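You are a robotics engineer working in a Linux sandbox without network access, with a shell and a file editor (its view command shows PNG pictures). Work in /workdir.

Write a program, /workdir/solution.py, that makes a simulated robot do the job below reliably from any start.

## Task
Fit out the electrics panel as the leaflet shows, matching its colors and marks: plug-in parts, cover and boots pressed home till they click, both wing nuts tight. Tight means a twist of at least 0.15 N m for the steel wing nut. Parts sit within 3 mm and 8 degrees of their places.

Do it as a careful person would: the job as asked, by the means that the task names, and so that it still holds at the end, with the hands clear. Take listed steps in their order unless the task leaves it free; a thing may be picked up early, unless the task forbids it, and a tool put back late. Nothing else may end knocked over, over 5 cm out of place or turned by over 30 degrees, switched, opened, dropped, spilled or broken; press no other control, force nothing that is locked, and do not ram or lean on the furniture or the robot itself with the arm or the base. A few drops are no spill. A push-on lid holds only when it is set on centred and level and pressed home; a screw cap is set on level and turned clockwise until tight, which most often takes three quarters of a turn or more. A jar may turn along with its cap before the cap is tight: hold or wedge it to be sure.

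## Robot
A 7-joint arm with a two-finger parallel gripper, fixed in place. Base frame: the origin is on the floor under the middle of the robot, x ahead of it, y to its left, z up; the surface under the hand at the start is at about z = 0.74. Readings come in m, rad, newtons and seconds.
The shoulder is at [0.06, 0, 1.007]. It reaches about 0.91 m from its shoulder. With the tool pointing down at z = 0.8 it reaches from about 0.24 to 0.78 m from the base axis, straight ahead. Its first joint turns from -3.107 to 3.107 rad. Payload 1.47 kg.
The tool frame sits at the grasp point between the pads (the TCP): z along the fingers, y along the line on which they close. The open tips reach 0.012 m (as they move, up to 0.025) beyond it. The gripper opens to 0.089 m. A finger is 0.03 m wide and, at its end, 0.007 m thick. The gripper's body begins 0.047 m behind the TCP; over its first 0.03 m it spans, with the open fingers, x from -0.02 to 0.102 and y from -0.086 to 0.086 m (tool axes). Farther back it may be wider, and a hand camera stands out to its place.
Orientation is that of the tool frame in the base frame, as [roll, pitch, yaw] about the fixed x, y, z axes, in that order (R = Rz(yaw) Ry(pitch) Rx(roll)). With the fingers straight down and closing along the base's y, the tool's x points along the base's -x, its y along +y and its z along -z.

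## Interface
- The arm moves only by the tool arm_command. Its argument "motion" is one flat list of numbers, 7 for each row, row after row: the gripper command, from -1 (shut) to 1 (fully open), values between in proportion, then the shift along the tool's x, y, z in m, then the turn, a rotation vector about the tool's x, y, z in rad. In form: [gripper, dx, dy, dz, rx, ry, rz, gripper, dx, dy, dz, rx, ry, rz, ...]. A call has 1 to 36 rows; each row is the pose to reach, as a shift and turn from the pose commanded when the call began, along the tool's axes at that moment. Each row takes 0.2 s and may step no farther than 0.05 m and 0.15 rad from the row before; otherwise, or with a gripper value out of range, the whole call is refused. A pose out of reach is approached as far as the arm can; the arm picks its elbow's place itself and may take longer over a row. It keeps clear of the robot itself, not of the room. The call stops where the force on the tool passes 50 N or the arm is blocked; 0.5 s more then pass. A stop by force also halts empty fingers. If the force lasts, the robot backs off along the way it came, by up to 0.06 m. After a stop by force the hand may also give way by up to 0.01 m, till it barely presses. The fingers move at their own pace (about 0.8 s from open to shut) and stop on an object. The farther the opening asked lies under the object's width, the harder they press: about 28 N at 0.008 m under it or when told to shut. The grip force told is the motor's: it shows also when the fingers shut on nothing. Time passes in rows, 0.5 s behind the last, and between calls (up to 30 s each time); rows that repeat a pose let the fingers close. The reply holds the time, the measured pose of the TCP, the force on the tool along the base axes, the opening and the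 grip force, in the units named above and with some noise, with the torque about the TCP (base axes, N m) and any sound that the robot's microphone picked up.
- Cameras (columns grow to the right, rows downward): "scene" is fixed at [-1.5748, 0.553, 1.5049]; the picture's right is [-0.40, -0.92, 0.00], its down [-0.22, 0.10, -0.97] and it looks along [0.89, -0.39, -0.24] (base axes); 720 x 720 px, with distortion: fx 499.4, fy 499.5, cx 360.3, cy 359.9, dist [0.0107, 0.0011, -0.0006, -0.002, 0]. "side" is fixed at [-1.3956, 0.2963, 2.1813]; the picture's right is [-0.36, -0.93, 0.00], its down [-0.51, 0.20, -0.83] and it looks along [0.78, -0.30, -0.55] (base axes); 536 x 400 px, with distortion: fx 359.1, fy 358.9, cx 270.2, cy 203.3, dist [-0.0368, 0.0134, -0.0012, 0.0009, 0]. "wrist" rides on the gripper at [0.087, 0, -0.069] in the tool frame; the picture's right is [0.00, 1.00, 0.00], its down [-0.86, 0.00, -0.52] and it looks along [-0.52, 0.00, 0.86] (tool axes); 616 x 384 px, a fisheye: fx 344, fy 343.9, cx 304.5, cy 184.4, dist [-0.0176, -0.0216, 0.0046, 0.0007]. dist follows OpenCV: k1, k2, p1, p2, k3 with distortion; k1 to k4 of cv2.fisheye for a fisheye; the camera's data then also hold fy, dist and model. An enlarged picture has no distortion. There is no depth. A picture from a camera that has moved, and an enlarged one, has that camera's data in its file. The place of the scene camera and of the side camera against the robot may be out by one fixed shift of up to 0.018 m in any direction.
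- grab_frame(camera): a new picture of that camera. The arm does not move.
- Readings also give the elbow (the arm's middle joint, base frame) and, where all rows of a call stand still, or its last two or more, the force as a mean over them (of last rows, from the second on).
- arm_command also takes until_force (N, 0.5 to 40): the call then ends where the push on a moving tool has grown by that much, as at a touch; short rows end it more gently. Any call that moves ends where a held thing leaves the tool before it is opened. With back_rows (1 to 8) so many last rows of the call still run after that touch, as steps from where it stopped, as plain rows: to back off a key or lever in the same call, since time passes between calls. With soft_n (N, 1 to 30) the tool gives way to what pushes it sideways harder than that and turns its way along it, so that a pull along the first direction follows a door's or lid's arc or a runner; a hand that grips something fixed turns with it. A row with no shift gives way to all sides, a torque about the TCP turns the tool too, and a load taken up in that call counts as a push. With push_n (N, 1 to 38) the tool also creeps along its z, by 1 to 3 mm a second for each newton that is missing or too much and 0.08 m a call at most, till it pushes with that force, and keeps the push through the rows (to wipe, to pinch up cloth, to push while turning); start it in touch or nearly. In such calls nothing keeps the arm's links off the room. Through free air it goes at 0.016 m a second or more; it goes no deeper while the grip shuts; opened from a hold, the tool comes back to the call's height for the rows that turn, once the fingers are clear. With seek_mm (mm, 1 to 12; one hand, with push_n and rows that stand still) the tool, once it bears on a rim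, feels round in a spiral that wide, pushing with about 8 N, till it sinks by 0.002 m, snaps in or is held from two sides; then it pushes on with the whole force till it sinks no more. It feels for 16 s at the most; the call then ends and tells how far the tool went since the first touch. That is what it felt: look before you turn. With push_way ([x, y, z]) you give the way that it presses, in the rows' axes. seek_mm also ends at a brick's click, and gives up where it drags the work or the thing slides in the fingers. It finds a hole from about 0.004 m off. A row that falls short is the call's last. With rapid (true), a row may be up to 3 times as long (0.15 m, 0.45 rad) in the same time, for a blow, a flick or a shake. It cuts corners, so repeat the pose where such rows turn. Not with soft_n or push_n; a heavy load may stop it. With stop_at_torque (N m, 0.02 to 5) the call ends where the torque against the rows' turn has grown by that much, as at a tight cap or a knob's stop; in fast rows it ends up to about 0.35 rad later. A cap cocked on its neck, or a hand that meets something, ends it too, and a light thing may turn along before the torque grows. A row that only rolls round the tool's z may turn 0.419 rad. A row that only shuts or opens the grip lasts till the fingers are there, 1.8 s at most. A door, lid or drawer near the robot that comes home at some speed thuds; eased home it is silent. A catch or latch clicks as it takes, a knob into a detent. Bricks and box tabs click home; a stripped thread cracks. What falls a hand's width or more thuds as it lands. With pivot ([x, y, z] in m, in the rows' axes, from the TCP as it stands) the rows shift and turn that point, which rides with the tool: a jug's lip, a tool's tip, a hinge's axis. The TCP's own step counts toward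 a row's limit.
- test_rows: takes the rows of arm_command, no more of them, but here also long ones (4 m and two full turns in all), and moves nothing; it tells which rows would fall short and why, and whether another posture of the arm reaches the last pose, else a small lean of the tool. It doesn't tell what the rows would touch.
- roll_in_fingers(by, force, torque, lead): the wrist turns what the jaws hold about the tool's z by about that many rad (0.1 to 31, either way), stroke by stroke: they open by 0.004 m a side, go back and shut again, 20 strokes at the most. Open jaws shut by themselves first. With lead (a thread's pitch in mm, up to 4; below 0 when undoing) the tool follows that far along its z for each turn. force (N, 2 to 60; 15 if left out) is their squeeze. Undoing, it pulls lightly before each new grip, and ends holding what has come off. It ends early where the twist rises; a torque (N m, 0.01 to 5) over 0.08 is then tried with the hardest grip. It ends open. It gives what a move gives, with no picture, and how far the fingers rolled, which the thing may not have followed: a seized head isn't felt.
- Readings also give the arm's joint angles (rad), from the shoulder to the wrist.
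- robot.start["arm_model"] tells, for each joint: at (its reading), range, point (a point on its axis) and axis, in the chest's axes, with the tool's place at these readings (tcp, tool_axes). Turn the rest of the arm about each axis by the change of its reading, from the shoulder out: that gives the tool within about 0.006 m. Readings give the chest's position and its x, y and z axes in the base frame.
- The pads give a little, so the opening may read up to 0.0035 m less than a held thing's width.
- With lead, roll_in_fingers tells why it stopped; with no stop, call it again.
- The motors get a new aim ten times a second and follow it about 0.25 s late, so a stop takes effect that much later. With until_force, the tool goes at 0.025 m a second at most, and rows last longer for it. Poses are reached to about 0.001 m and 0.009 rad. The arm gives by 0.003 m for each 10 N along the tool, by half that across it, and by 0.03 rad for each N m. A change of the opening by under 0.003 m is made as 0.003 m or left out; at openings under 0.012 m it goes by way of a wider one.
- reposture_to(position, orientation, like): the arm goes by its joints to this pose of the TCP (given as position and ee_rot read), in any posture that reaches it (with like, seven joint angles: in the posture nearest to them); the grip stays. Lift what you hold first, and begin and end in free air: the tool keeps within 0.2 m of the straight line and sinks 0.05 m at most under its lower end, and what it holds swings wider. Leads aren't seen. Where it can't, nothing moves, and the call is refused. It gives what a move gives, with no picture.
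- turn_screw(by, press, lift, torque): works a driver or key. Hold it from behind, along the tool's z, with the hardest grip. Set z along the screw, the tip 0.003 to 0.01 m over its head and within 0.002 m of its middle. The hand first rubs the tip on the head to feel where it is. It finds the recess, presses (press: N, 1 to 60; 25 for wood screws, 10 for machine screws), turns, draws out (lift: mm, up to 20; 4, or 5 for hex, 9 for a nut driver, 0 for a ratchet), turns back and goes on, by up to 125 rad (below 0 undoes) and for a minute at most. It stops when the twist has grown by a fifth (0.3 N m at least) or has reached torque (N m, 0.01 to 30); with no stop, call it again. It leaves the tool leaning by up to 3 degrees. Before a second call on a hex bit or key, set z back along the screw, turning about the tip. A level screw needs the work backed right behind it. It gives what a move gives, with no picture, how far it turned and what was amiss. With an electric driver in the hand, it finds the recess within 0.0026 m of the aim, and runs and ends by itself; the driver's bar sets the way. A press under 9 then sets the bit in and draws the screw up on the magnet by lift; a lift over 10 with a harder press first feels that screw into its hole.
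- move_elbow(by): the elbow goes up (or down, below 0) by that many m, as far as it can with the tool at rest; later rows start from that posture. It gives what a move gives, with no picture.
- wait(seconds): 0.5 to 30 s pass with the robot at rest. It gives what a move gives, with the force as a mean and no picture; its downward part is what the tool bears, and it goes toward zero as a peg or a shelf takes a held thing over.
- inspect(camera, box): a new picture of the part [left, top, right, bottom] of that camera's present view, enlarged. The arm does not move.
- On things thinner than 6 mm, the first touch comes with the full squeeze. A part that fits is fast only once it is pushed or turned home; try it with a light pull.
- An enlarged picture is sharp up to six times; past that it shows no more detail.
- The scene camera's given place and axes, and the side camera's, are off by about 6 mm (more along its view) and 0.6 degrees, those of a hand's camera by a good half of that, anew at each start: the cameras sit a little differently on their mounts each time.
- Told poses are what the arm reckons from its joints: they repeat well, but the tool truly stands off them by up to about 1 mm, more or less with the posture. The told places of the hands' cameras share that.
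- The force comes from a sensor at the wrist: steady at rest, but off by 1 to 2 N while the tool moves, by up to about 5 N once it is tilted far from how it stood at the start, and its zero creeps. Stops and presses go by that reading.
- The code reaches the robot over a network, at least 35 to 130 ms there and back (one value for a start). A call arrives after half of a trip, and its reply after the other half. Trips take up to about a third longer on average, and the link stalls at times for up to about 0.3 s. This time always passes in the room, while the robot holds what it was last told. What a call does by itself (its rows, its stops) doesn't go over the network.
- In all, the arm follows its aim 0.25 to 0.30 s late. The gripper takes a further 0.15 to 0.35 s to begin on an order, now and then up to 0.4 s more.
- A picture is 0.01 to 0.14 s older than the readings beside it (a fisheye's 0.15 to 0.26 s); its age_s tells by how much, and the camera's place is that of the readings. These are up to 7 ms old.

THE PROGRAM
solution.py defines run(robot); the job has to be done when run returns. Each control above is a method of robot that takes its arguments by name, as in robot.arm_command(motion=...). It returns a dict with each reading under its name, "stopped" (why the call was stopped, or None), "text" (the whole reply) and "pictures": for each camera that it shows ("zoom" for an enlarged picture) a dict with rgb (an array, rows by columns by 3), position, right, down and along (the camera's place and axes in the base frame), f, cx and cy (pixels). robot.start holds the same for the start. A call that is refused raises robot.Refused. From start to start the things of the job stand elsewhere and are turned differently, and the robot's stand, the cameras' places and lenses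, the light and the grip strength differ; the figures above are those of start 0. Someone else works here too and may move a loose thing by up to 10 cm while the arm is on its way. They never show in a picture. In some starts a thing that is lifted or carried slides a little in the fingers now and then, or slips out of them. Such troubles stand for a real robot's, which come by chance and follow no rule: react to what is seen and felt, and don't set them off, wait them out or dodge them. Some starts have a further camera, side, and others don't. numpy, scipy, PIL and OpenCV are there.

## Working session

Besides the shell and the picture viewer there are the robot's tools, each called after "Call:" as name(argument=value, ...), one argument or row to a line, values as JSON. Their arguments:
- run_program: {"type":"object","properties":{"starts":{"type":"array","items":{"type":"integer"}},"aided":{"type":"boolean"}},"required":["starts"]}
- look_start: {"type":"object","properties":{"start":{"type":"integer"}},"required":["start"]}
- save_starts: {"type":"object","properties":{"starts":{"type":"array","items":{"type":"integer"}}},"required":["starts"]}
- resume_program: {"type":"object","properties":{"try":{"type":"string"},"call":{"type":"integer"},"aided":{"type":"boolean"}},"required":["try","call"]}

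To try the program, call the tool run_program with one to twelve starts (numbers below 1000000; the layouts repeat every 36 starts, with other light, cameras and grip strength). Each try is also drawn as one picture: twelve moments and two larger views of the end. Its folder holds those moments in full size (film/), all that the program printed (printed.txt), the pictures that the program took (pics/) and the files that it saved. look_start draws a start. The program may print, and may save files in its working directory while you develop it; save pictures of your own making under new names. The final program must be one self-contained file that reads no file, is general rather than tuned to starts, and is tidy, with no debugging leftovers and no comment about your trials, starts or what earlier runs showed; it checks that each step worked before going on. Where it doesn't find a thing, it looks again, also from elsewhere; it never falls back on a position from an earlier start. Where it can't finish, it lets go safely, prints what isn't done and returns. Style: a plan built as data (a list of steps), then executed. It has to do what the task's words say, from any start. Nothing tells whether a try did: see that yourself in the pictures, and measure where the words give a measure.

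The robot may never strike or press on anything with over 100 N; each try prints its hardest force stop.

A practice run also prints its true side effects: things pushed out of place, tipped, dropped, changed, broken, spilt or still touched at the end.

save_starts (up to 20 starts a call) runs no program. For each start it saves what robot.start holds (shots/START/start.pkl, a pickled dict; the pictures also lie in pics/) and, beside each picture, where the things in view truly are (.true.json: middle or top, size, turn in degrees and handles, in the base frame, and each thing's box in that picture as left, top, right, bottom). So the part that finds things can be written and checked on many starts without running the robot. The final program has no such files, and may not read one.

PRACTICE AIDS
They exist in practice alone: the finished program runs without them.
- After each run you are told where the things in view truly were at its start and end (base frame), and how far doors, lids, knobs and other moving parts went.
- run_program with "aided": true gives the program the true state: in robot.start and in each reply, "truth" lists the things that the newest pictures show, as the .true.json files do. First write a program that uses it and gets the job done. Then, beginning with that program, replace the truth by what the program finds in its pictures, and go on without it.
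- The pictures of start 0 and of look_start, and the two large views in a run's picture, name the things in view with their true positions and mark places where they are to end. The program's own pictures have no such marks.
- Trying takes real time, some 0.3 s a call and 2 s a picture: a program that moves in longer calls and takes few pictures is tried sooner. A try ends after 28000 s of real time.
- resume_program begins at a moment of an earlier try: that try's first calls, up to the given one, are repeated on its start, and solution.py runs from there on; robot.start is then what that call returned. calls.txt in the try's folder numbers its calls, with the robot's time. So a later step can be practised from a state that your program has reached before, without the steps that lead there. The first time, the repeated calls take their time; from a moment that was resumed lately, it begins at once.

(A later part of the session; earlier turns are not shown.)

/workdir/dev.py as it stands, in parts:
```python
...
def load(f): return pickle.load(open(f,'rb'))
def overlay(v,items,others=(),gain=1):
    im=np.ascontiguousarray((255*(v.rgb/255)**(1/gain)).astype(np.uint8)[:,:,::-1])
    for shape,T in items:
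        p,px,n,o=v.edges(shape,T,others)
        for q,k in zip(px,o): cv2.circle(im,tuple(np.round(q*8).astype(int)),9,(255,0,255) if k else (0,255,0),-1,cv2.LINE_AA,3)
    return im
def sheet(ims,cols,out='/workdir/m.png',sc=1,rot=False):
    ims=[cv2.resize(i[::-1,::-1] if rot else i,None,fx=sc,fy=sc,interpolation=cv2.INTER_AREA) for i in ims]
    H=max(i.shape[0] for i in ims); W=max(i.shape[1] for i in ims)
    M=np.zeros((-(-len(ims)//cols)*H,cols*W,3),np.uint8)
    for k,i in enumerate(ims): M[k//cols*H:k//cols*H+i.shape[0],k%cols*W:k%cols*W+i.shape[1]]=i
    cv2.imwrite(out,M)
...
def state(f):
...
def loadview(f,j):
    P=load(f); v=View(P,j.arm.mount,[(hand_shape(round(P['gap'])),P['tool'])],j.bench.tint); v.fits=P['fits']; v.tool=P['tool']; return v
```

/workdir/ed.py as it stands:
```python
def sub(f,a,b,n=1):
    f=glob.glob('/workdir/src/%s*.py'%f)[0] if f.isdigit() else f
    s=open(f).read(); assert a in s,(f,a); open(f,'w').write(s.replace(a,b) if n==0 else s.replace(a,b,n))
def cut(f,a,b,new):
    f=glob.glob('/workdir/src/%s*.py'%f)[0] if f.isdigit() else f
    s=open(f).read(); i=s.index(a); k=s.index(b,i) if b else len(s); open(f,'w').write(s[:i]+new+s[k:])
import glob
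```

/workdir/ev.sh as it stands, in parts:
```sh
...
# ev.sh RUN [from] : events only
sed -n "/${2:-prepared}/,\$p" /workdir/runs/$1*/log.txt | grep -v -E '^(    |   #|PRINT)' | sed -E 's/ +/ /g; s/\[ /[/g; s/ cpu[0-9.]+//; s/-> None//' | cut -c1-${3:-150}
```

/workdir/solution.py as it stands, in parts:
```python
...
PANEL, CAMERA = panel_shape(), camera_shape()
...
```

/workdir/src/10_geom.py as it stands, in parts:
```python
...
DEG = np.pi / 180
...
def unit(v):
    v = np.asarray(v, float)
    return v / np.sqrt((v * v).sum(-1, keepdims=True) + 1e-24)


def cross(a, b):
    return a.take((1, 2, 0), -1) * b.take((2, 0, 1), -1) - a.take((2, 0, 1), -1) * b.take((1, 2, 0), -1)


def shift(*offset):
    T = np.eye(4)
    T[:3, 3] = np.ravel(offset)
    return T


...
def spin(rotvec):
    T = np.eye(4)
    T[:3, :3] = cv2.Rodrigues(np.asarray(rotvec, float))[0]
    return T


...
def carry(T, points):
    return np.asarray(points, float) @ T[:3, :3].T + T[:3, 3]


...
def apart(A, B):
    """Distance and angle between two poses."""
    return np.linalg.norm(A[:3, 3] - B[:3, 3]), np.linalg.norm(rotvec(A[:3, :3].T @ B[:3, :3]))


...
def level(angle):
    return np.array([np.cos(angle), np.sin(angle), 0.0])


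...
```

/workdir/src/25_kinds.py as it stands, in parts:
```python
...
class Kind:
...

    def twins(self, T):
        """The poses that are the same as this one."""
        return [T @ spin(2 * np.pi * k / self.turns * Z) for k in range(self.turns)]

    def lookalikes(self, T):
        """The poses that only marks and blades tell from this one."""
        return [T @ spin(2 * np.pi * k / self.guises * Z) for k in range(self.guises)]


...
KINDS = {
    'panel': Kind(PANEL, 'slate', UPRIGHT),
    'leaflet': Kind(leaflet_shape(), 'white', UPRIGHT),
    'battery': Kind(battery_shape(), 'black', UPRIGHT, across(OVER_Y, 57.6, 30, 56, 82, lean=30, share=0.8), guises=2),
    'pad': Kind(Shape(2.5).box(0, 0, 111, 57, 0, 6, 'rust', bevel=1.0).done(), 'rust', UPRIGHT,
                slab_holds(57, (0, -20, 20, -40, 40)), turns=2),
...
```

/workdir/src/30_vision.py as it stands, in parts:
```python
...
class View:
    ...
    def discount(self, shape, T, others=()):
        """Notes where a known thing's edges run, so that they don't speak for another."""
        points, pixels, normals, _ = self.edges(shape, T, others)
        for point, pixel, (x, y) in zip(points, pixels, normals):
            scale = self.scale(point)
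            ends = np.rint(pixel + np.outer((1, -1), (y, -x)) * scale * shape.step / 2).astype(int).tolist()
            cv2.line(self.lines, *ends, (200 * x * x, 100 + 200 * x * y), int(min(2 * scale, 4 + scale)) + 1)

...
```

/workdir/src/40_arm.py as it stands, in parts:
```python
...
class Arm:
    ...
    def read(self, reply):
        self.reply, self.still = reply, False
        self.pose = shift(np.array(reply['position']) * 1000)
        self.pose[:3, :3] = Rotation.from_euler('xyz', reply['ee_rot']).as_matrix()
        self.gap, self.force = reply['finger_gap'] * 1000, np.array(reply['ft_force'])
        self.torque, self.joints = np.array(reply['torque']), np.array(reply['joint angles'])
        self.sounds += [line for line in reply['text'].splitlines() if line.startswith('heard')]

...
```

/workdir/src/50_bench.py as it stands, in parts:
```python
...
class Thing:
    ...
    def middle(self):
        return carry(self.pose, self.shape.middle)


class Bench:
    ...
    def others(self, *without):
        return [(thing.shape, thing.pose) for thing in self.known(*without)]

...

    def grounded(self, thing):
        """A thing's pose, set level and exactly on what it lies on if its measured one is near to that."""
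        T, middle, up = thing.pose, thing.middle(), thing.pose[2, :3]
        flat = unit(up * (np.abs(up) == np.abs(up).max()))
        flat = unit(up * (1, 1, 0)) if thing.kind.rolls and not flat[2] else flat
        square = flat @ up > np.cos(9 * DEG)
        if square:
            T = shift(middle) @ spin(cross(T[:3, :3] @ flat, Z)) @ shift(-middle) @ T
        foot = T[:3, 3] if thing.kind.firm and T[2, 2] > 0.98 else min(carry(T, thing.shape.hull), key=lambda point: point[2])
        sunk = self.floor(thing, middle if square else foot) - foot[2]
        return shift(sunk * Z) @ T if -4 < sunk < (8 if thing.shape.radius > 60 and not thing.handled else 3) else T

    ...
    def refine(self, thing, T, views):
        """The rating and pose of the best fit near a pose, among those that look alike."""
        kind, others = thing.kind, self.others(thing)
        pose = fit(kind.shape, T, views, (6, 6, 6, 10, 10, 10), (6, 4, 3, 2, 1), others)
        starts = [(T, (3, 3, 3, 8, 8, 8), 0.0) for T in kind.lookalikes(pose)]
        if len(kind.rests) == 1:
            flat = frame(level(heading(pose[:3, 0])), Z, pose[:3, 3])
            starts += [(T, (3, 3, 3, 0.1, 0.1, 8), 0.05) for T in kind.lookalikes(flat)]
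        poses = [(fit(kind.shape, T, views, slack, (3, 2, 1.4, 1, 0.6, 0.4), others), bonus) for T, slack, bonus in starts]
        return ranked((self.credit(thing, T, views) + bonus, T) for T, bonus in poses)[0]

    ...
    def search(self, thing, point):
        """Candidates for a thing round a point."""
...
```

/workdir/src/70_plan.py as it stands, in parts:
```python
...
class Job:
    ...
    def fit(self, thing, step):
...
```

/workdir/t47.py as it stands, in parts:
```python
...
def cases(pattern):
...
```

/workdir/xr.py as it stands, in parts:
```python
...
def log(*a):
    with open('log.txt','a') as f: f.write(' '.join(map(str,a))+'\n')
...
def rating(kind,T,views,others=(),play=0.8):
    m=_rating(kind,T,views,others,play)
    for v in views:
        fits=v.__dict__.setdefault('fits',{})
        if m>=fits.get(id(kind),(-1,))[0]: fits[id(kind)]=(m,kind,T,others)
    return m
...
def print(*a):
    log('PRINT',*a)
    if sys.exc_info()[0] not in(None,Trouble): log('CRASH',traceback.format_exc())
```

```bash
cd /workdir; cat > t49.py <<'E'
exec(open('t47.py').read().split("if __name__")[0])
import collections
n=collections.Counter()
for c in cases('049_*'):
    S=load(c['dir']+'/state%d.pkl'%c['take']); k,seat,w=S['hands']; after=load(c['dir']+'/state%d.pkl'%c['bring'])['hands'][1]
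    sh=KINDS[c['name']].shape; d=carry(after,sh.middle)-carry(seat,sh.middle); ang=apart(seat,after)[1]/DEG
    m=re.search(r'TRUE\[([^\]]*)\] tilt(\d+)',c['line']); tr=np.array(m.group(1).split(),float) if m else np.zeros(3)
    key=c['name'].split()[-1]+' w%.0f'%w; n[key]+=1
    if 'fuse' in c['name'] and 18<w<18.97 and len(c['lows'])>6: continue
    if np.linalg.norm(d)>1.2 or ang>2 or np.linalg.norm(tr[:2])>2.5 or abs(tr[2])>3.2:
        print(c['dir'][-3:],c['view'],c['name'],'w%.0f'%w,desc if 0 else '','change',d.round(1),'%.0f'%ang,'err',tr if m else '?',m and m.group(2),c['lows'][:4])
print(dict(n))
E
python3 t49.py | sed -E 's/ +/ /g; s/\[ /[/g'
```

```text
101 433 flasher w30 change [0.4 0.1 1.2] 0 err ? None [3.52]
101 1246 cover w34 change [0. 0. 2.9] 0 err ? None [5.96]
101 1360 cover w34 change [0. -0. 4.] 0 err ? None [7.55, 7.35, 0.85]
101 1853 black boot w16 change [-0. 0. 1.3] 0 err [0.4 -1.3 1.1] 0 [4.84]
t72 72 ignition unit w78 change [-1.6 -0. 0.9] 0 err ? None [2.61]
t72 231 relay w28 change [1.1 -0.3 2.9] 0 err [1.1 -0.7 -0.4] 0 [7.78]
t72 1173 cover w34 change [-0. 0.2 2.1] 0 err ? None [0.83]
t72 1208 pad w57 change [-1.2 0.1 0.9] 0 err [-0.1 0.4 1.4] 1 [6.76]
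t72 1270 bar w18 change [-0.4 0.1 2.7] 0 err [-0.1 -0. 0.6] 1 [0.34]
t77 126 ignition unit w78 change [-1.5 0.1 0.2] 1 err [-0.2 -0.2 -0.9] 1 [2.7]
t77 931 white fuse w19 change [0.8 -0.2 7.8] 0 err [-5.5 4.8 2.9] 14 [2.48]
t83 97 blue fuse w19 change [-0.5 -0. 2.8] 0 err [0.3 -1.1 1.4] 99 [-0.27]
t83 168 ignition unit w78 change [-1. 0. 8.1] 4 err [-0.9 -1.1 0.4] 3 [2.33]
t83 419 green fuse w19 change [-1.2 0. -0.7] 19 err [-0.2 -0.9 -0.7] 90 [4.1]
t83 1237 white fuse w19 change [1.9 -0. 1.9] 10 err [-2.3 1.8 -2.5] 12 [6.69, 0.09]
t84 1365 pad w57 change [-0.6 0. 2.7] 6 err [0.7 0.2 2.3] 0 [6.86]
t84 1428 bar w18 change [0.9 -1. 1.2] 1 err [-0.6 1.2 0.9] 0 [0.13]
t84 1633 wing nut w34 change [0.6 0. 1.8] 0 err [-0.1 0.5 1. ] 0 [-0.94]
t84 1931 black boot w16 change [-0. 0. 1.4] 0 err [-1.2 0.2 1.3] 0 [3.98]
t93 140 red boot w16 change [-0. -0.1 1.3] 0 err [-1. 1.6 0.3] 0 [-1.11]
t93 266 ignition unit w78 change [-1.9 -0.1 2. ] 7 err ? None [5.14]
{'unit w78': 6, 'relay w28': 31, 'flasher w30': 9, 'fuse w19': 139, 'fuse w5': 41, 'cover w34': 7, 'pad w57': 5, 'battery w58': 4, 'bar w18': 4, 'nut w34': 7, 'nut w3': 7, 'nut w17': 4, 'boot w16': 7, 'unit w50': 2}
```

```bash
cd /workdir; cat > t50.py <<'E'
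# examine cases
exec(open('t47.py').read().split("if __name__")[0])
def exams(pattern):
    out=[]
    for d in sorted(glob.glob('/workdir/runs/'+pattern)):
        L=open(d+'/log.txt').read().split('\n'); last=0
        S=sorted(int(re.findall(r'state(\d+)',f)[0]) for f in glob.glob(d+'/state*.pkl')); V=sorted(int(f[-8:-4]) for f in glob.glob(d+'/v*.pkl'))
        prev=''
        for l in L:
            m=re.match(r'   #(\d+) ',l)
            if m: last=int(m.group(1)); continue
            m=re.match(r'examine\((.*?)\) -> (\S+) p\[(.*?)\] r\[(.*?)\](?: TRUE\[(.*?)\] tilt(\d+))?',l)
            if m and S and last>S[0]:
                b=min(v for v in V if v>last); a=max(v for v in V if v<b)
                f=lambda s:np.array(s.split(),float)
                out.append(dict(dir=d,name=m.group(1),merit=float(m.group(2)),p=f(m.group(3)),r=f(m.group(4)),err=f(m.group(5)) if m.group(5) else None,tilt=m.group(6) and int(m.group(6)),views=(a,b),state=max(s for s in S if s<=last),prev=prev))
            if l and l[0]!=' ': prev=l.split('(')[0]
    return out
def exsetup(c):
    j=state(c['dir']+'/state%d.pkl'%c['state']); b=j.bench; T=shift(c['p']); T[:3,:3]=Rotation.from_euler('xyz',c['r']*DEG).as_matrix(); T=b.panel.pose@T
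    ts=[t for t in b.things if t.name==c['name'] and (not t.fixed or c['name'] in('pad','bar','battery'))] or [t for t in b.things if t.name==c['name']]
    t=j.hands.load if j.hands.load in ts else min(ts,key=lambda t:0 if t.pose is None else apart(t.pose,T)[0]); t.pose=T
    V=[loadview(c['dir']+'/v%04d.pkl'%n,j) for n in c['views']]
    for v in V: v.discount(PANEL,b.panel.pose)
    return j,t,V
if __name__=='__main__':
    E=exams('049_*'); bad=[]
    for c in E:
        if c['tilt'] is None: continue
        R=Rotation.from_euler('xyz',c['r']*DEG).as_matrix(); tilt=np.arccos(R[2,2])/DEG
        if c['merit']>0.3 and (abs(tilt-c['tilt'])>5 or np.linalg.norm(c['err'][:2])>2.2 or abs(c['err'][2])>3):
            bad.append(c); print(len(bad)-1,c['dir'][-3:],c['views'],c['name'],c['merit'],c['p'],'tilt %.0f true %d'%(tilt,c['tilt']),c['err'])
    print(len(E))
E
python3 t50.py | sed -E 's/ +/ /g; s/\[ /[/g' | cut -c1-120
```

```text
0 101 (156, 159) wing nut 0.31 [-155.7 168.1 7.9] tilt 99 true 122 [-0.5 -1.5 -0.9]
1 101 (488, 491) green fuse 0.58 [-66.8 -9.2 28.2] tilt 80 true 90 [-0.3 -1.2 -0. ]
2 101 (1196, 1199) white fuse 0.35 [-147.9 -296.8 14.5] tilt 14 true 0 [-0.6 -3.1 -0.4]
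3 102 (111, 116) blue fuse 0.59 [-78.6 69.8 8.9] tilt 90 true 90 [-2.9 1.4 -0.6]
4 102 (604, 607) green fuse 0.51 [-66.7 -109.1 28.1] tilt 80 true 90 [-0.7 -0.4 -0.6]
5 t72 (408, 411) green fuse 0.62 [-149.9 -209.7 14.3] tilt 15 true 0 [1.7 -1.5 0.3]
6 t72 (504, 507) red fuse 0.67 [-151.6 -204.7 15. ] tilt 15 true 0 [1.4 -1.8 -0.4]
7 t72 (594, 597) yellow fuse 0.62 [-152.1 -200.4 14.2] tilt 14 true 0 [0.8 -1.6 0.4]
8 t72 (683, 686) beige fuse 0.54 [-152.6 -195.9 15.1] tilt 10 true 0 [1.5 -1.5 -0.6]
9 t72 (772, 775) blue fuse 0.65 [-152.6 -192. 15.1] tilt 10 true 0 [1.3 -1.3 -0.6]
10 t72 (1606, 1609) wing nut 0.31 [-18.1 -6.2 32.9] tilt 90 true 180 [30.3 -53.5 -17.7]
11 t77 (75, 78) red fuse 0.47 [62.6 -176.8 9.2] tilt 90 true 90 [-5.6 -3.8 -6.6]
12 t77 (893, 896) white fuse 0.51 [41.3 340.6 2.6] tilt 79 true 90 [-0.2 -1. -0.1]
13 t77 (915, 918) white fuse 0.53 [36.5 342.1 2.4] tilt 76 true 90 [-0.8 -0.6 -0.1]
14 t77 (939, 942) white fuse 0.51 [-144.5 -243. 17.7] tilt 90 true 90 [0.2 -3.3 -0.7]
15 t83 (80, 83) blue fuse 0.45 [28.1 21.6 8.7] tilt 81 true 90 [-0.6 -1.1 -1. ]
16 t83 (451, 454) green fuse 0.59 [-150.2 -210.1 15. ] tilt 9 true 0 [0.3 -1.8 -1.6]
17 t83 (1220, 1223) white fuse 0.45 [-40.8 259.5 2.4] tilt 79 true 90 [-1.6 -0.9 -0.5]
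18 t84 (438, 441) red fuse 0.6 [-67.5 -109.4 28.1] tilt 81 true 90 [-0.7 0.1 -0.1]
19 t84 (547, 550) red fuse 0.64 [-150.8 -208.8 14.3] tilt 10 true 0 [0.9 -0.2 -0.9]
20 t84 (608, 611) yellow fuse 0.61 [-66. -110.5 28.1] tilt 81 true 90 [-0.5 -0.1 -0.1]
21 t84 (671, 674) yellow fuse 0.31 [-148.8 -220.4 16.8] tilt 90 true 90 [-6.8 4.7 -14.6]
22 t84 (952, 955) blue fuse 0.57 [-65.6 -110.2 28.1] tilt 80 true 90 [-1.5 0.3 -0.1]
23 t84 (1010, 1013) blue fuse 0.61 [-139.2 -260. 1.3] tilt 80 true 90 [-1.4 0. 0.3]
24 t84 (1254, 1257) white fuse 0.34 [-132. -408.5 13.6] tilt 0 true 0 [-3.8 -0.4 -1. ]
25 t93 (520, 523) green fuse 0.56 [-66.8 -109.4 28.1] tilt 80 true 90 [-0.5 -0.3 -0.3]
26 t93 (712, 715) red fuse 0.59 [-150.2 -239.7 13.4] tilt 13 true 0 [1.5 -0.7 -0.2]
27 t93 (861, 864) beige fuse 0.52 [-67.2 -108.5 28.1] tilt 77 true 90 [-0.5 0.3 -0.4]
28 t93 (942, 945) beige fuse 0.53 [-68.1 -108.9 28.1] tilt 77 true 90 [-0.2 0.2 -0.4]
29 t93 (1001, 1004) beige fuse 0.52 [-59.1 -315.5 1.3] tilt 78 true 90 [-0.9 0.5 -0.2]
30 t95 (61, 64) red fuse 0.51 [104.5 -40.9 6.6] tilt 84 true 90 [0.2 -0.9 -0.6]
31 t95 (74, 77) red fuse 0.38 [113. -59.5 2.7] tilt 90 true 90 [0.1 10. -0.4]
32 t95 (115, 118) white fuse 0.46 [-60.6 -421.9 0.9] tilt 78 true 90 [1.1 -0.1 -0.5]
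33 t97 (55, 58) red fuse 0.48 [15.1 -61.7 11.6] tilt 0 true 9 [1.3 -0.4 -0.2]
34 t97 (368, 371) green fuse 0.53 [-67.4 -109.3 28.2] tilt 80 true 90 [-0.5 -0.4 -0.5]
35 t97 (562, 565) red fuse 0.54 [-153.1 -360.3 14.5] tilt 9 true 0 [-0.1 -2.4 -1.5]
36 t97 (649, 652) yellow fuse 0.67 [-148.3 -207.8 14.8] tilt 10 true 0 [-0. -1.9 -1.5]
37 t97 (823, 826) blue fuse 0.65 [-148.3 -205.4 14.8] tilt 10 true 0 [1. -2.3 -1.5]
494/workdir/t50.py:30: RuntimeWarning: invalid value encountered in arccos
  R=Rotation.from_euler('xyz',c['r']*DEG).as_matrix(); tilt=np.arccos(R[2,2])/DEG
```

```bash
cd /workdir; cat > t51.py <<'E'
exec(open('t50.py').read().split("if __name__=='__main__':\n    E=")[0])
E=exams('049_*'); ims=[]
for d,n in (('101',488),('t93',861),('t72',504),('t77',915)):
    c=next(c for c in E if c['dir'][-3:]==d and c['views'][0]==n); j,t,V=exsetup(c); o=j.bench.others(t); T=t.pose; mid=t.middle(); up=T[2,:3]
    flat=unit(up*(np.abs(up)==np.abs(up).max())); F=shift(mid)@spin(unit(cross(T[:3,:3]@flat,Z))*np.arccos(flat@up))@shift(-mid)@T
    F=fit(t.shape,F,V,(3,3,3,0.1,0.1,8),(3,2,1.4,1,0.6,0.4),o)
    print(rating(t.kind,T,V,o),rating(t.kind,F,V,o),carry(F,t.shape.middle)-mid,c['err'])
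    for P in(T,F):
        for v in V: ims.append(overlay(v,[(t.shape,P)],o,1.2)[110:-110,110:-110])
sheet(ims,4,rot=True,sc=0.85)
E
python3 t51.py
```

```text
0.5834968628986962 0.6400005451632023 [-0.4   0.12 -0.71] [-0.3 -1.2 -0. ]
0.5336270923315404 0.6257658122497309 [-0.03 -0.19 -1.04] [-0.5  0.3 -0.4]
0.66530612760898 0.6514359809292776 [ 1.63 -1.84 -0.94] [ 1.4 -1.8 -0.4]
0.4928753167221467 0.6431838301223909 [-0.15  0.12 -0.69] [-0.8 -0.6 -0.1]
```

View /workdir/m.png

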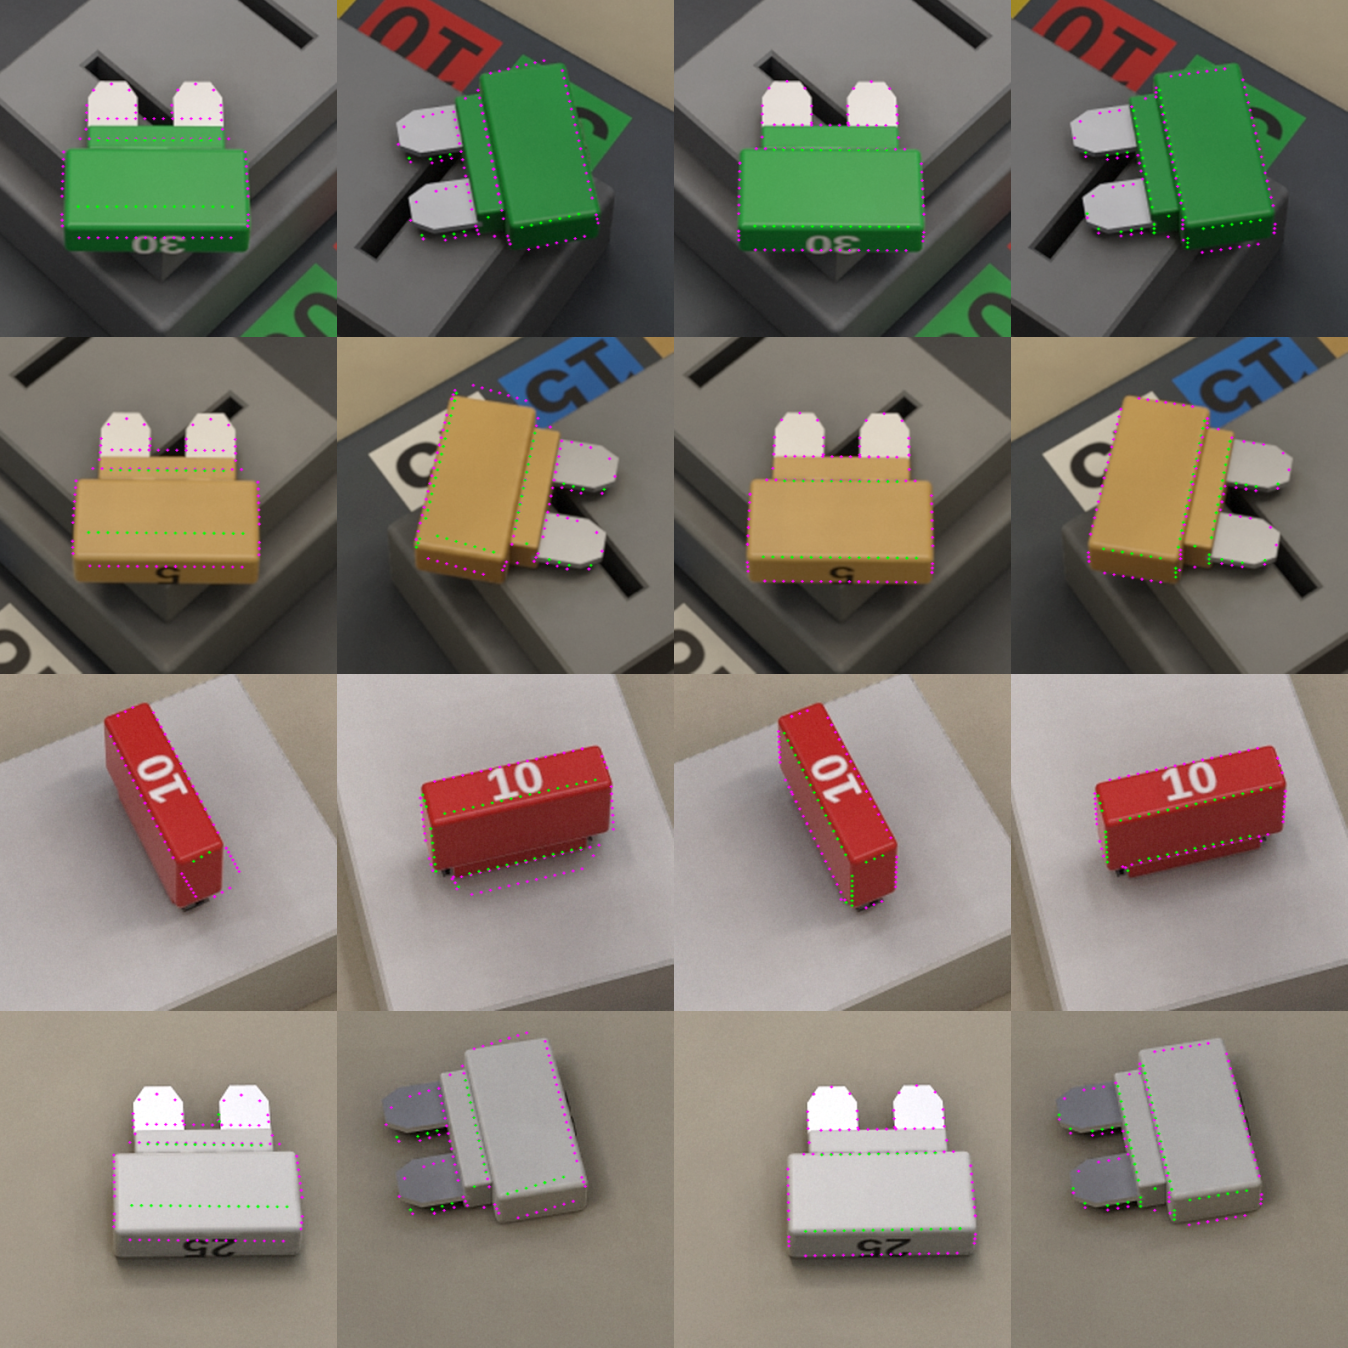

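```bash
cd /workdir; cat > /tmp/e.py <<'E'
exec(open('/workdir/ed.py').read())
cut('50',"    def grounded(self, thing):","        foot = T[:3, 3] if",'''    def grounded(self, thing):
        """A thing's pose, set level and exactly on what it lies on if its measured one is near to that."""
        middle, T = thing.middle(), thing.kind.levelled(thing.pose)
        square = apart(T, thing.pose)[1] < 9 * DEG
        T = T if square else thing.pose
''')
sub('25','''    def twins(self, T):''','''    def levelled(self, T):
        """The nearest pose in which the thing stands or lies level."""
        middle, up = carry(T, self.shape.middle), T[2, :3]
        flat = unit(up * (np.abs(up) == np.abs(up).max()))
        flat = unit(up * (1, 1, 0)) if self.rolls and not flat[2] else flat
        axis = cross(T[:3, :3] @ flat, Z)
        return shift(middle) @ spin(unit(axis) * np.arcsin(np.linalg.norm(axis))) @ shift(-middle) @ T

    def twins(self, T):''')
cut('50',"        pose = fit(kind.shape, T, views, (6, 6, 6, 10, 10, 10)","        poses = [(fit(kind.shape, T, views, slack",'''        rough = fit(kind.shape, T, views, (6, 6, 6, 10, 10, 10), (6, 4, 3, 2, 1), others)
        starts = [(pose, (3, 3, 3, 8, 8, 8), 0.0) for pose in (T, *kind.lookalikes(rough))]
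        starts += [(kind.levelled(pose), (3, 3, 3, 0.1, 0.1, 8), 0.05) for pose, _, _ in starts]
''')
E
python3 /tmp/e.py
cat > t52.py <<'E'
exec(open('t50.py').read().split("if __name__=='__main__':\n    E=")[0])
E=[c for c in exams(sys.argv[1]) if c['tilt'] is not None and c['merit']>0.3][int(sys.argv[2])::2]; n=0; M=collections.defaultdict(list)
for c in E:
    j,t,V=exsetup(c); true=t.middle()+c['err']; t0=np.arccos(np.clip(t.pose[2,2],-1,1))/DEG
    m,t.pose=j.bench.refine(t,t.pose,V); t.pose=j.bench.grounded(t); tilt=np.arccos(np.clip(t.pose[2,2],-1,1))/DEG; e=true-t.middle(); M[c['name'].split()[-1]].append(m)
    if abs(tilt-c['tilt'])>5 or np.linalg.norm(e[:2])>2.2 or abs(e[2])>3: print(c['dir'][-3:],c['views'],c['name'],'%.2f>%.2f'%(c['merit'],m),'tilt %.0f>%.0f true %d'%(t0,tilt,c['tilt']),c['err'],e.round(1),flush=True)
print(len(E),{k:np.percentile(v,(0,10,50)).round(2).tolist() for k,v in M.items()})
E
export OMP_NUM_THREADS=1; (python3 t52.py '049_*' 0 > /tmp/a.txt 2>&1 & python3 t52.py '049_*' 1 > /tmp/b.txt 2>&1; wait); cat /tmp/a.txt /tmp/b.txt | sed -E 's/ +/ /g; s/\[ /[/g'
```

```text
t72 (1606, 1609) wing nut 0.31>0.64 tilt 90>90 true 180 [30.3 -53.5 -17.7] [30.7 -53.1 -17.8]
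t77 (75, 78) red fuse 0.47>0.47 tilt 90>90 true 90 [-5.6 -3.8 -6.6] [-5.7 -5. -6.6]
t77 (939, 942) white fuse 0.51>0.56 tilt 90>90 true 90 [0.2 -3.3 -0.7] [0.2 -3.2 -0.7]
t84 (1254, 1257) white fuse 0.34>0.39 tilt 0>0 true 0 [-3.8 -0.4 -1. ] [-3.8 -0.3 -1. ]
t95 (61, 64) red fuse 0.51>0.51 tilt 84>84 true 90 [0.2 -0.9 -0.6] [0.2 -0.9 -0.6]
157 {'boot': [0.57, 0.59, 0.7], 'fuse': [0.05, 0.59, 0.7], 'nut': [0.37, 0.46, 0.64], 'relay': [0.73, 0.74, 0.77], 'pad': [0.92, 0.92, 0.93], 'battery': [0.62, 0.62, 0.64], 'bar': [0.84, 0.85, 0.9], 'flasher': [0.77, 0.78, 0.81], 'unit': [0.86, 0.86, 0.86]}
101 (1196, 1199) white fuse 0.35>0.40 tilt 14>16 true 0 [-0.6 -3.1 -0.4] [-0.6 -3.5 -0.7]
t84 (671, 674) yellow fuse 0.31>0.37 tilt 90>90 true 90 [-6.8 4.7 -14.6] [-6.6 4.6 -11.5]
t93 (1329, 1332) white fuse 0.50>0.51 tilt 90>90 true 90 [-2.1 -0.2 0.1] [-2.5 -0.1 0.1]
t95 (74, 77) red fuse 0.38>0.42 tilt 90>90 true 90 [0.1 10. -0.4] [0.3 10. -0.4]
t97 (55, 58) red fuse 0.48>0.48 tilt 0>0 true 9 [1.3 -0.4 -0.2] [1.3 -0.4 -0.2]
157 {'boot': [0.59, 0.6, 0.64], 'fuse': [0.37, 0.52, 0.69], 'nut': [0.37, 0.44, 0.59], 'relay': [0.71, 0.73, 0.78], 'pad': [0.65, 0.7, 0.8], 'battery': [0.53, 0.54, 0.57], 'bar': [0.73, 0.74, 0.77], 'flasher': [0.84, 0.84, 0.85]}
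```

```bash
cd /workdir; f() { sed -n "/$2/,/$3/p" runs/049_start$1/log.txt | grep -v -E '^(    |   #|PRINT)|REFUSED' | sed -E 's/ +/ /g; s/\[ /[/g; s/ cpu[0-9.]+//; s/-> None//' | cut -c1-160 | awk '/^lower/{printf "%s ",$3; next}{print}'; }; echo 72; f 72 "after step 15" "end t"; echo 77; f 77 "after step 10" "end t" | tail -22
```

```text
72
=== snapshot 1281 after step 15 bar t 1757 real 1705 cpu 120 MB 339
examine(wing nut) -> 0.64 p[145.1 251.9 6.4] r[90. 0.2 29.8] TRUE[1.4 0. -0.3] tilt90
next_move(wing nut) -> move 3.8 w17 -> L10u p[-6.7 -24.7 57.5] r[90. 0. 0.]
take(wing nut)  pick L10u
bring() -> p[-6.7 -25. 57.5] r[90. 0. 0.] in-hand change p[-0.1 0.2 -0.1] r[0. 0. -0.] TRUE[-0.2 -0.7 0.5] tilt90
0.17 examine(wing nut) -> 0.40 p[-9.6 -23.8 57.6] r[90. -15.5 1. ] TRUE[1.2 0.1 -0.3] tilt90
next_move(wing nut) -> move 3.0 w34 -> L70u p[-6.8 11.3 51. ] r[0. -0. -150.]
take(wing nut)  pick L25d R-15
bring() -> p[-7.5 12. 51. ] r[0. -0. -150.] in-hand change p[0.1 -0.1 0.1] r[0. -0. 0.] TRUE[0. 0. -0.7] tilt4
1.72 examine(wing nut) -> 0.33 p[-8.8 11.2 51. ] r[-0. -0. -150.2] TRUE[0.4 -0. 0.8] tilt0
search(wing nut) -> [10]
examine(wing nut) -> 0.21 p[-6.4 7. 57.5] r[90. 12.8 167.3] TRUE[0.2 -5.9 2.7] tilt0
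examine(wing nut) -> 0.06 p[-244.3 6.3 1.7] r[90. 0.5 18.9] TRUE[43.1 55.5 4.7] tilt90
examine(wing nut) -> 0.32 p[-8.7 11.2 51. ] r[0. 0. 29.7] TRUE[0.3 -0.1 0.8] tilt0
overlook() -> [10]
examine(wing nut) -> 0.29 p[-8.7 11.1 51. ] r[0. 0. 30.] TRUE[0.2 -0. 0.8] tilt0
examine(wing nut) -> 0.04 p[-62.2 7.7 53.1] r[90. -2.2 -20.6] TRUE[32.3 47.8 7.2] tilt0
next_move(wing nut) -> move 0.5 w3 -> L0 p[70. 95. 103.] r[0. 0. 180.]
take(wing nut)  pick L0
bring TROUBLE the wing nut is not in the fingers
recover() 
examine(wing nut) -> 0.09 p[-8.9 13.6 57. ] r[-0. -0. -150.] TRUE[37.2 -65.7 -50.2] tilt180
search(wing nut) -> [13]
examine(wing nut) -> 0.19 p[55.6 85.9 103.3] r[90. -5.5 172.2] TRUE[47.7 -169.1 -88.1] tilt180
examine(wing nut) -> 0.23 p[-18.4 91.3 99.6] r[90. -2.5 42.7] TRUE[90.4 -113.6 -84.4] tilt180
examine(wing nut) -> 0.09 p[-20.7 -47.8 51.7] r[0. 0. 75.8] TRUE[2.2 -13.9 -44.9] tilt180
search(wing nut) -> [10]
examine(wing nut) -> 0.27 p[-29.2 -58.5 13.5] r[0.1 0. 73.1] TRUE[0.6 -0.3 -6.6] tilt180
examine(wing nut) -> 0.06 p[-244.6 10. 1.5] r[90. 1.8 19.8] TRUE[45.8 52.9 5. ] tilt90
examine(wing nut) -> 0.28 p[-20.3 90.8 99.5] r[90. -5.2 44.7] TRUE[91.4 -112.2 -84.3] tilt180
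overlook() -> [10]
examine(wing nut) -> 0.05 p[-62.5 8.1 52. ] r[90. -2.1 -15.6] TRUE[67.1 -16.6 -36.7] tilt180
examine(wing nut) -> 0.10 p[-54.4 1.1 47. ] r[90. 0.2 -47.7] TRUE[60.9 -16.3 -31.7] tilt180
examine(wing nut) -> 0.14 p[-152.7 -173.5 14.8] r[90. -7.4 -0.9] TRUE[0.9 174.4 0.6] tilt180
aside(wing nut) -> drag L0 p[-17. 91.3 124.1] r[-180. 0.1 0. ] g0 way [-0. -70. -0.]
next_move(wing nut) -> drag L0 p[-17. 91.3 124.1] r[-180. 0.1 0. ] g0 way [-0. -70. -0.]
drag(wing nut) 
examine(wing nut) -> 0.20 p[-13.4 13.5 57.5] r[90.1 2.3 91.7] TRUE[34.5 -68.5 -42.3] tilt180
search(wing nut) -> [10]
examine(wing nut) -> 0.25 p[-29.4 -58.6 13.3] r[0.1 0. 71.8] TRUE[0.6 -0.2 -6.4] tilt180
examine(wing nut) -> 0.26 p[-18.1 89.3 100.6] r[90. -1.7 41. ] TRUE[88.8 -112.1 -85.4] tilt180
examine(wing nut) -> 0.13 p[-5.6 85.6 103.6] r[90. -0.4 2.2] TRUE[79.6 -113.2 -88.4] tilt180
overlook() -> [10]
examine(wing nut) -> 0.09 p[-76.8 -21.7 47. ] r[90. 1.7 129.9] TRUE[59.5 -1.1 -31.7] tilt180
examine(wing nut) -> 0.10 p[-154. -174.4 21.7] r[90. 2.8 -2.2] TRUE[1.3 176. -6.3] tilt180
examine(wing nut) -> 0.21 p[-140.3 -213.7 15.2] r[90. 2.5 -133.3] TRUE[-22. 188.3 0.2] tilt180
recover() 
examine(wing nut) -> 0.31 p[-18.1 -6.2 32.9] r[90. -0.7 139.3] TRUE[30.3 -53.5 -17.7] tilt180
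aside TROUBLE there is no way to grip the wing nut
next_move TROUBLE there is no way to grip the wing nut
recover() 
examine(wing nut) -> 0.24 p[0.5 9.3 57.5] r[89.9 -1.3 -96.5] TRUE[34.1 -64. -42.3] tilt180
next_move(wing nut) -> move 3.0 w17 -> L0 p[-6.7 -24.7 57.5] r[90. 0. 0.]
take TROUBLE the wing nut is not in the fingers
recover() 
STEP FAILED 16 wing nut it went wrong 4 times
recover() 
=== snapshot 1626 end t 2307 real 2226 cpu 237 MB 339
77
examine(rack) -> 0.68 p[-149.9 -283.4 0.2] r[0. 0.1 -0.1]
examine(white fuse) -> 0.51 p[41.3 340.6 2.6] r[79.4 -3.2 164.9] TRUE[-0.2 -1. -0.1] tilt90
next_move(white fuse) -> move 1.2 w19 -> L10u p[-67.2 -109.3 28.5] r[90. 0. -45.]
take TROUBLE the white fuse is not in the fingers
recover() 
examine(rack) -> 0.68 p[-150.1 -283.7 0.2] r[0. 0.1 -0.1]
examine(white fuse) -> 0.53 p[36.5 342.1 2.4] r[76.1 2. 164.5] TRUE[-0.8 -0.6 -0.1] tilt90
next_move(white fuse) -> move 3.6 w19 -> L70u p[-149.9 -238.7 15.2] r[0. 0.1 -0.1]
take(white fuse)  pick L7d
bring() -> p[-150.2 -238.1 15.2] r[0. 0.1 -0.1] in-hand change p[0.8 -0.2 7.8] r[-0. 0. -0.] TRUE[-5.5 4.8 2.9] tilt14
2.48 examine(white fuse) -> 0.51 p[-144.5 -243. 17.7] r[90.1 0.1 15.9] TRUE[0.2 -3.3 -0.7] tilt90
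next_move(white fuse) -> move 1.5 w19 -> L0 p[-67.2 -109.3 28.5] r[90. 0. -45.]
take TROUBLE the white fuse is not in the fingers
recover() 
examine(rack) -> 0.66 p[-149.4 -283.5 0.2] r[0. 0.1 -0.1]
examine(white fuse) -> 0.61 p[-140. -243.8 17.7] r[90.1 0.1 14.7] TRUE[-0.5 0.2 -0.7] tilt90
next_move(white fuse) -> move 1.5 w19 -> L0 p[-67.2 -109.3 28.5] r[90. 0. -45.]
take TROUBLE the white fuse is not in the fingers
recover() 
STEP FAILED 11 white fuse it went wrong 4 times
recover() 
=== snapshot 973 end t 1292 real 1317 cpu 104 MB 365
```

```bash
cd /workdir; g() { grep -B$3 -A$4 "$2" runs/049_start$1/log.txt | sed -E 's/ +/ /g; s/\[ /[/g; s/ cpu[0-9.]+//; s/ M\[[^]]*\]//' | cut -c1-150; }; g 77 "^take TROUBLE" 5 0; echo; g 72 "^bring TROUBLE the wing" 9 0; echo; for s in 72 83 84 93 95 97 101; do echo "= $s"; grep -E -B4 "^(take|bring|lower) TROUBLE.*(not in the fingers|left the tool|made out)" runs/049_start$s/log.txt | grep -E "TROUBLE|left the|heard|until_force" | sed -E 's/ +/ /g; s/\[ /[/g; s/ M\[[^]]*\]//' | cut -c1-130; done
```

```text
 #898 t1190 rep p[46.6 348.3 62.6] F[0.5 -0.6 0.7] g28.1 
 #901 t1192 arm1 p[45.9 349.9 54.3] F[0.6 -0.7 0.6] g28.1 
 #902 t1194 arm6 {'until_force': 6} p[43.4 348.8 27.8] F[0.4 -0.6 0.8] g28.1 
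 #903 t1196 arm2 p[44.5 348.4 29.8] F[0.6 -1.3 4.5] g8.1 
 #904 t1197 arm3 p[46. 348.4 62.5] F[0.5 -0.7 0.7] g8.1 
take TROUBLE the white fuse is not in the fingers
--
 #943 t1254 rep p[-141.5 -252.4 77.6] F[0.6 -0.6 0.6] g27.6 
 #946 t1256 arm1 p[-143.6 -254.7 69.7] F[0.9 -0.7 0.6] g27.6 
 #947 t1258 arm6 {'until_force': 6} p[-143. -254.1 42.3] F[0.6 -0.6 0.5] g27.6 
 #948 t1259 arm2 p[-142.7 -254.6 44. ] F[0.4 -0.9 4.1] g9.1 
 #949 t1260 arm3 p[-143.3 -254.3 77.1] F[0.7 -0.8 0.7] g9.6 
take TROUBLE the white fuse is not in the fingers
--
 #964 t1282 rep p[-138.1 -253. 76.7] F[0.8 -0.9 0.6] g28.3 
 #967 t1284 arm1 p[-137.1 -253.2 69. ] F[0.8 -0.8 0.7] g28.3 
 #968 t1286 arm6 {'until_force': 6} p[-137.7 -253.2 42.2] F[0.6 -1. 0.7] g28.3 
 #969 t1287 arm2 p[-137.4 -253.9 44.1] F[0.6 -1.4 3.8] g8.8 
 #970 t1288 arm3 p[-137.4 -253. 77.9] F[0.5 -1.2 0.6] g8.8 
take TROUBLE the white fuse is not in the fingers

 #1404 t1939 rep p[-8.6 11.5 119.1] F[0.5 0.8 0.2] g11.6 
 #1407 t1942 arm1 p[-8.6 11.4 111.5] F[0.3 0.9 -0.5] g11.6 
 #1408 t1944 arm6 {'until_force': 6} p[-9.5 10.8 84.9] F[0.6 0.6 1.4] g11.6 
 #1409 t1945 arm2 p[-10.3 11.8 85.2] F[0. 1.8 1.9] g2.9 
 #1410 t1946 arm3 p[-10.3 11.4 119.1] F[0.5 0.6 -0.2] g2.9 
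take(wing nut) -> None pick L0
 #1411 t1948 arm3 p[-10.2 11.5 179.7] F[1.1 1. -0.2] g0.0 stopped in row 3: the held thing left the tool 
 #1412 t1954 rep p[69.6 95.1 179.7] F[0.6 1. -0.1] g0.0 
 #1413 t1955 arm1 p[69.7 94.8 153.2] F[0.5 0.5 -0.4] g0.0 
bring TROUBLE the wing nut is not in the fingers

= 72
 #269 t383 arm6 {'until_force': 6} p[-102.5 -215.1 32.2] F[0.2 0.3 0.1] g38.7 
 #271 t386 arm3 p[-103.5 -214.9 67.5] F[0.4 0.5 -0.2] g20.0 stopped in row 3: the held thing left the tool 
take TROUBLE the flasher is not in the fingers
 #338 t481 rep p[-72.8 -114.7 89.3] F[0.2 0.2 0.2] g8.1 the held thing left the tool 
bring TROUBLE the green fuse is not in the fingers
 #1411 t1948 arm3 p[-10.2 11.5 179.7] F[1.1 1. -0.2] g0.0 stopped in row 3: the held thing left the tool 
bring TROUBLE the wing nut is not in the fingers
 #1621 t2301 arm6 {'until_force': 6} p[-10.7 12.4 79.6] F[1.4 0.4 0.3] g26.0 
take TROUBLE the wing nut is not in the fingers
= 83
 #859 t1288 rep p[-152.3 -270.7 88.8] F[0.1 0.3 0.5] g0.0 the held thing left the tool 
bring TROUBLE the arm fell short (the held thing left the tool; the commanded pose is now the measured one)
 #924 t1382 arm3 p[-72. -113.6 65.7] F[0.1 0.5 0.6] g10.1 stopped in row 3: the held thing left the tool 
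bring TROUBLE the blue fuse is not in the fingers
= 84
 #728 t1001 arm6 {'until_force': 6} p[-147.5 -230.4 40.7] F[-0.5 -0.4 -0.1] g28.0 
take TROUBLE the yellow fuse is not in the fingers
= 93
 #231 t374 arm6 {'until_force': 6} p[-108.9 -107.4 31.8] F[0.2 0.2 0.1] g27.6 
take TROUBLE the white fuse is not in the fingers
= 95
 #170 t289 arm9 p[219.1 -197. 183.5] F[0.5 -0.1 0. ] g40.0 stopped in row 5: the held thing left the tool 
bring TROUBLE the arm fell short (stopped in row 5: the held thing left the tool; the commanded pose is now the measured one)
= 97
 #90 t168 arm6 {'until_force': 6} p[38.8 20.4 31.8] F[0. 0.2 -0.2] g27.1 
take TROUBLE the red fuse is not in the fingers
= 101
bring TROUBLE the black boot cannot be made out in the fingers
```

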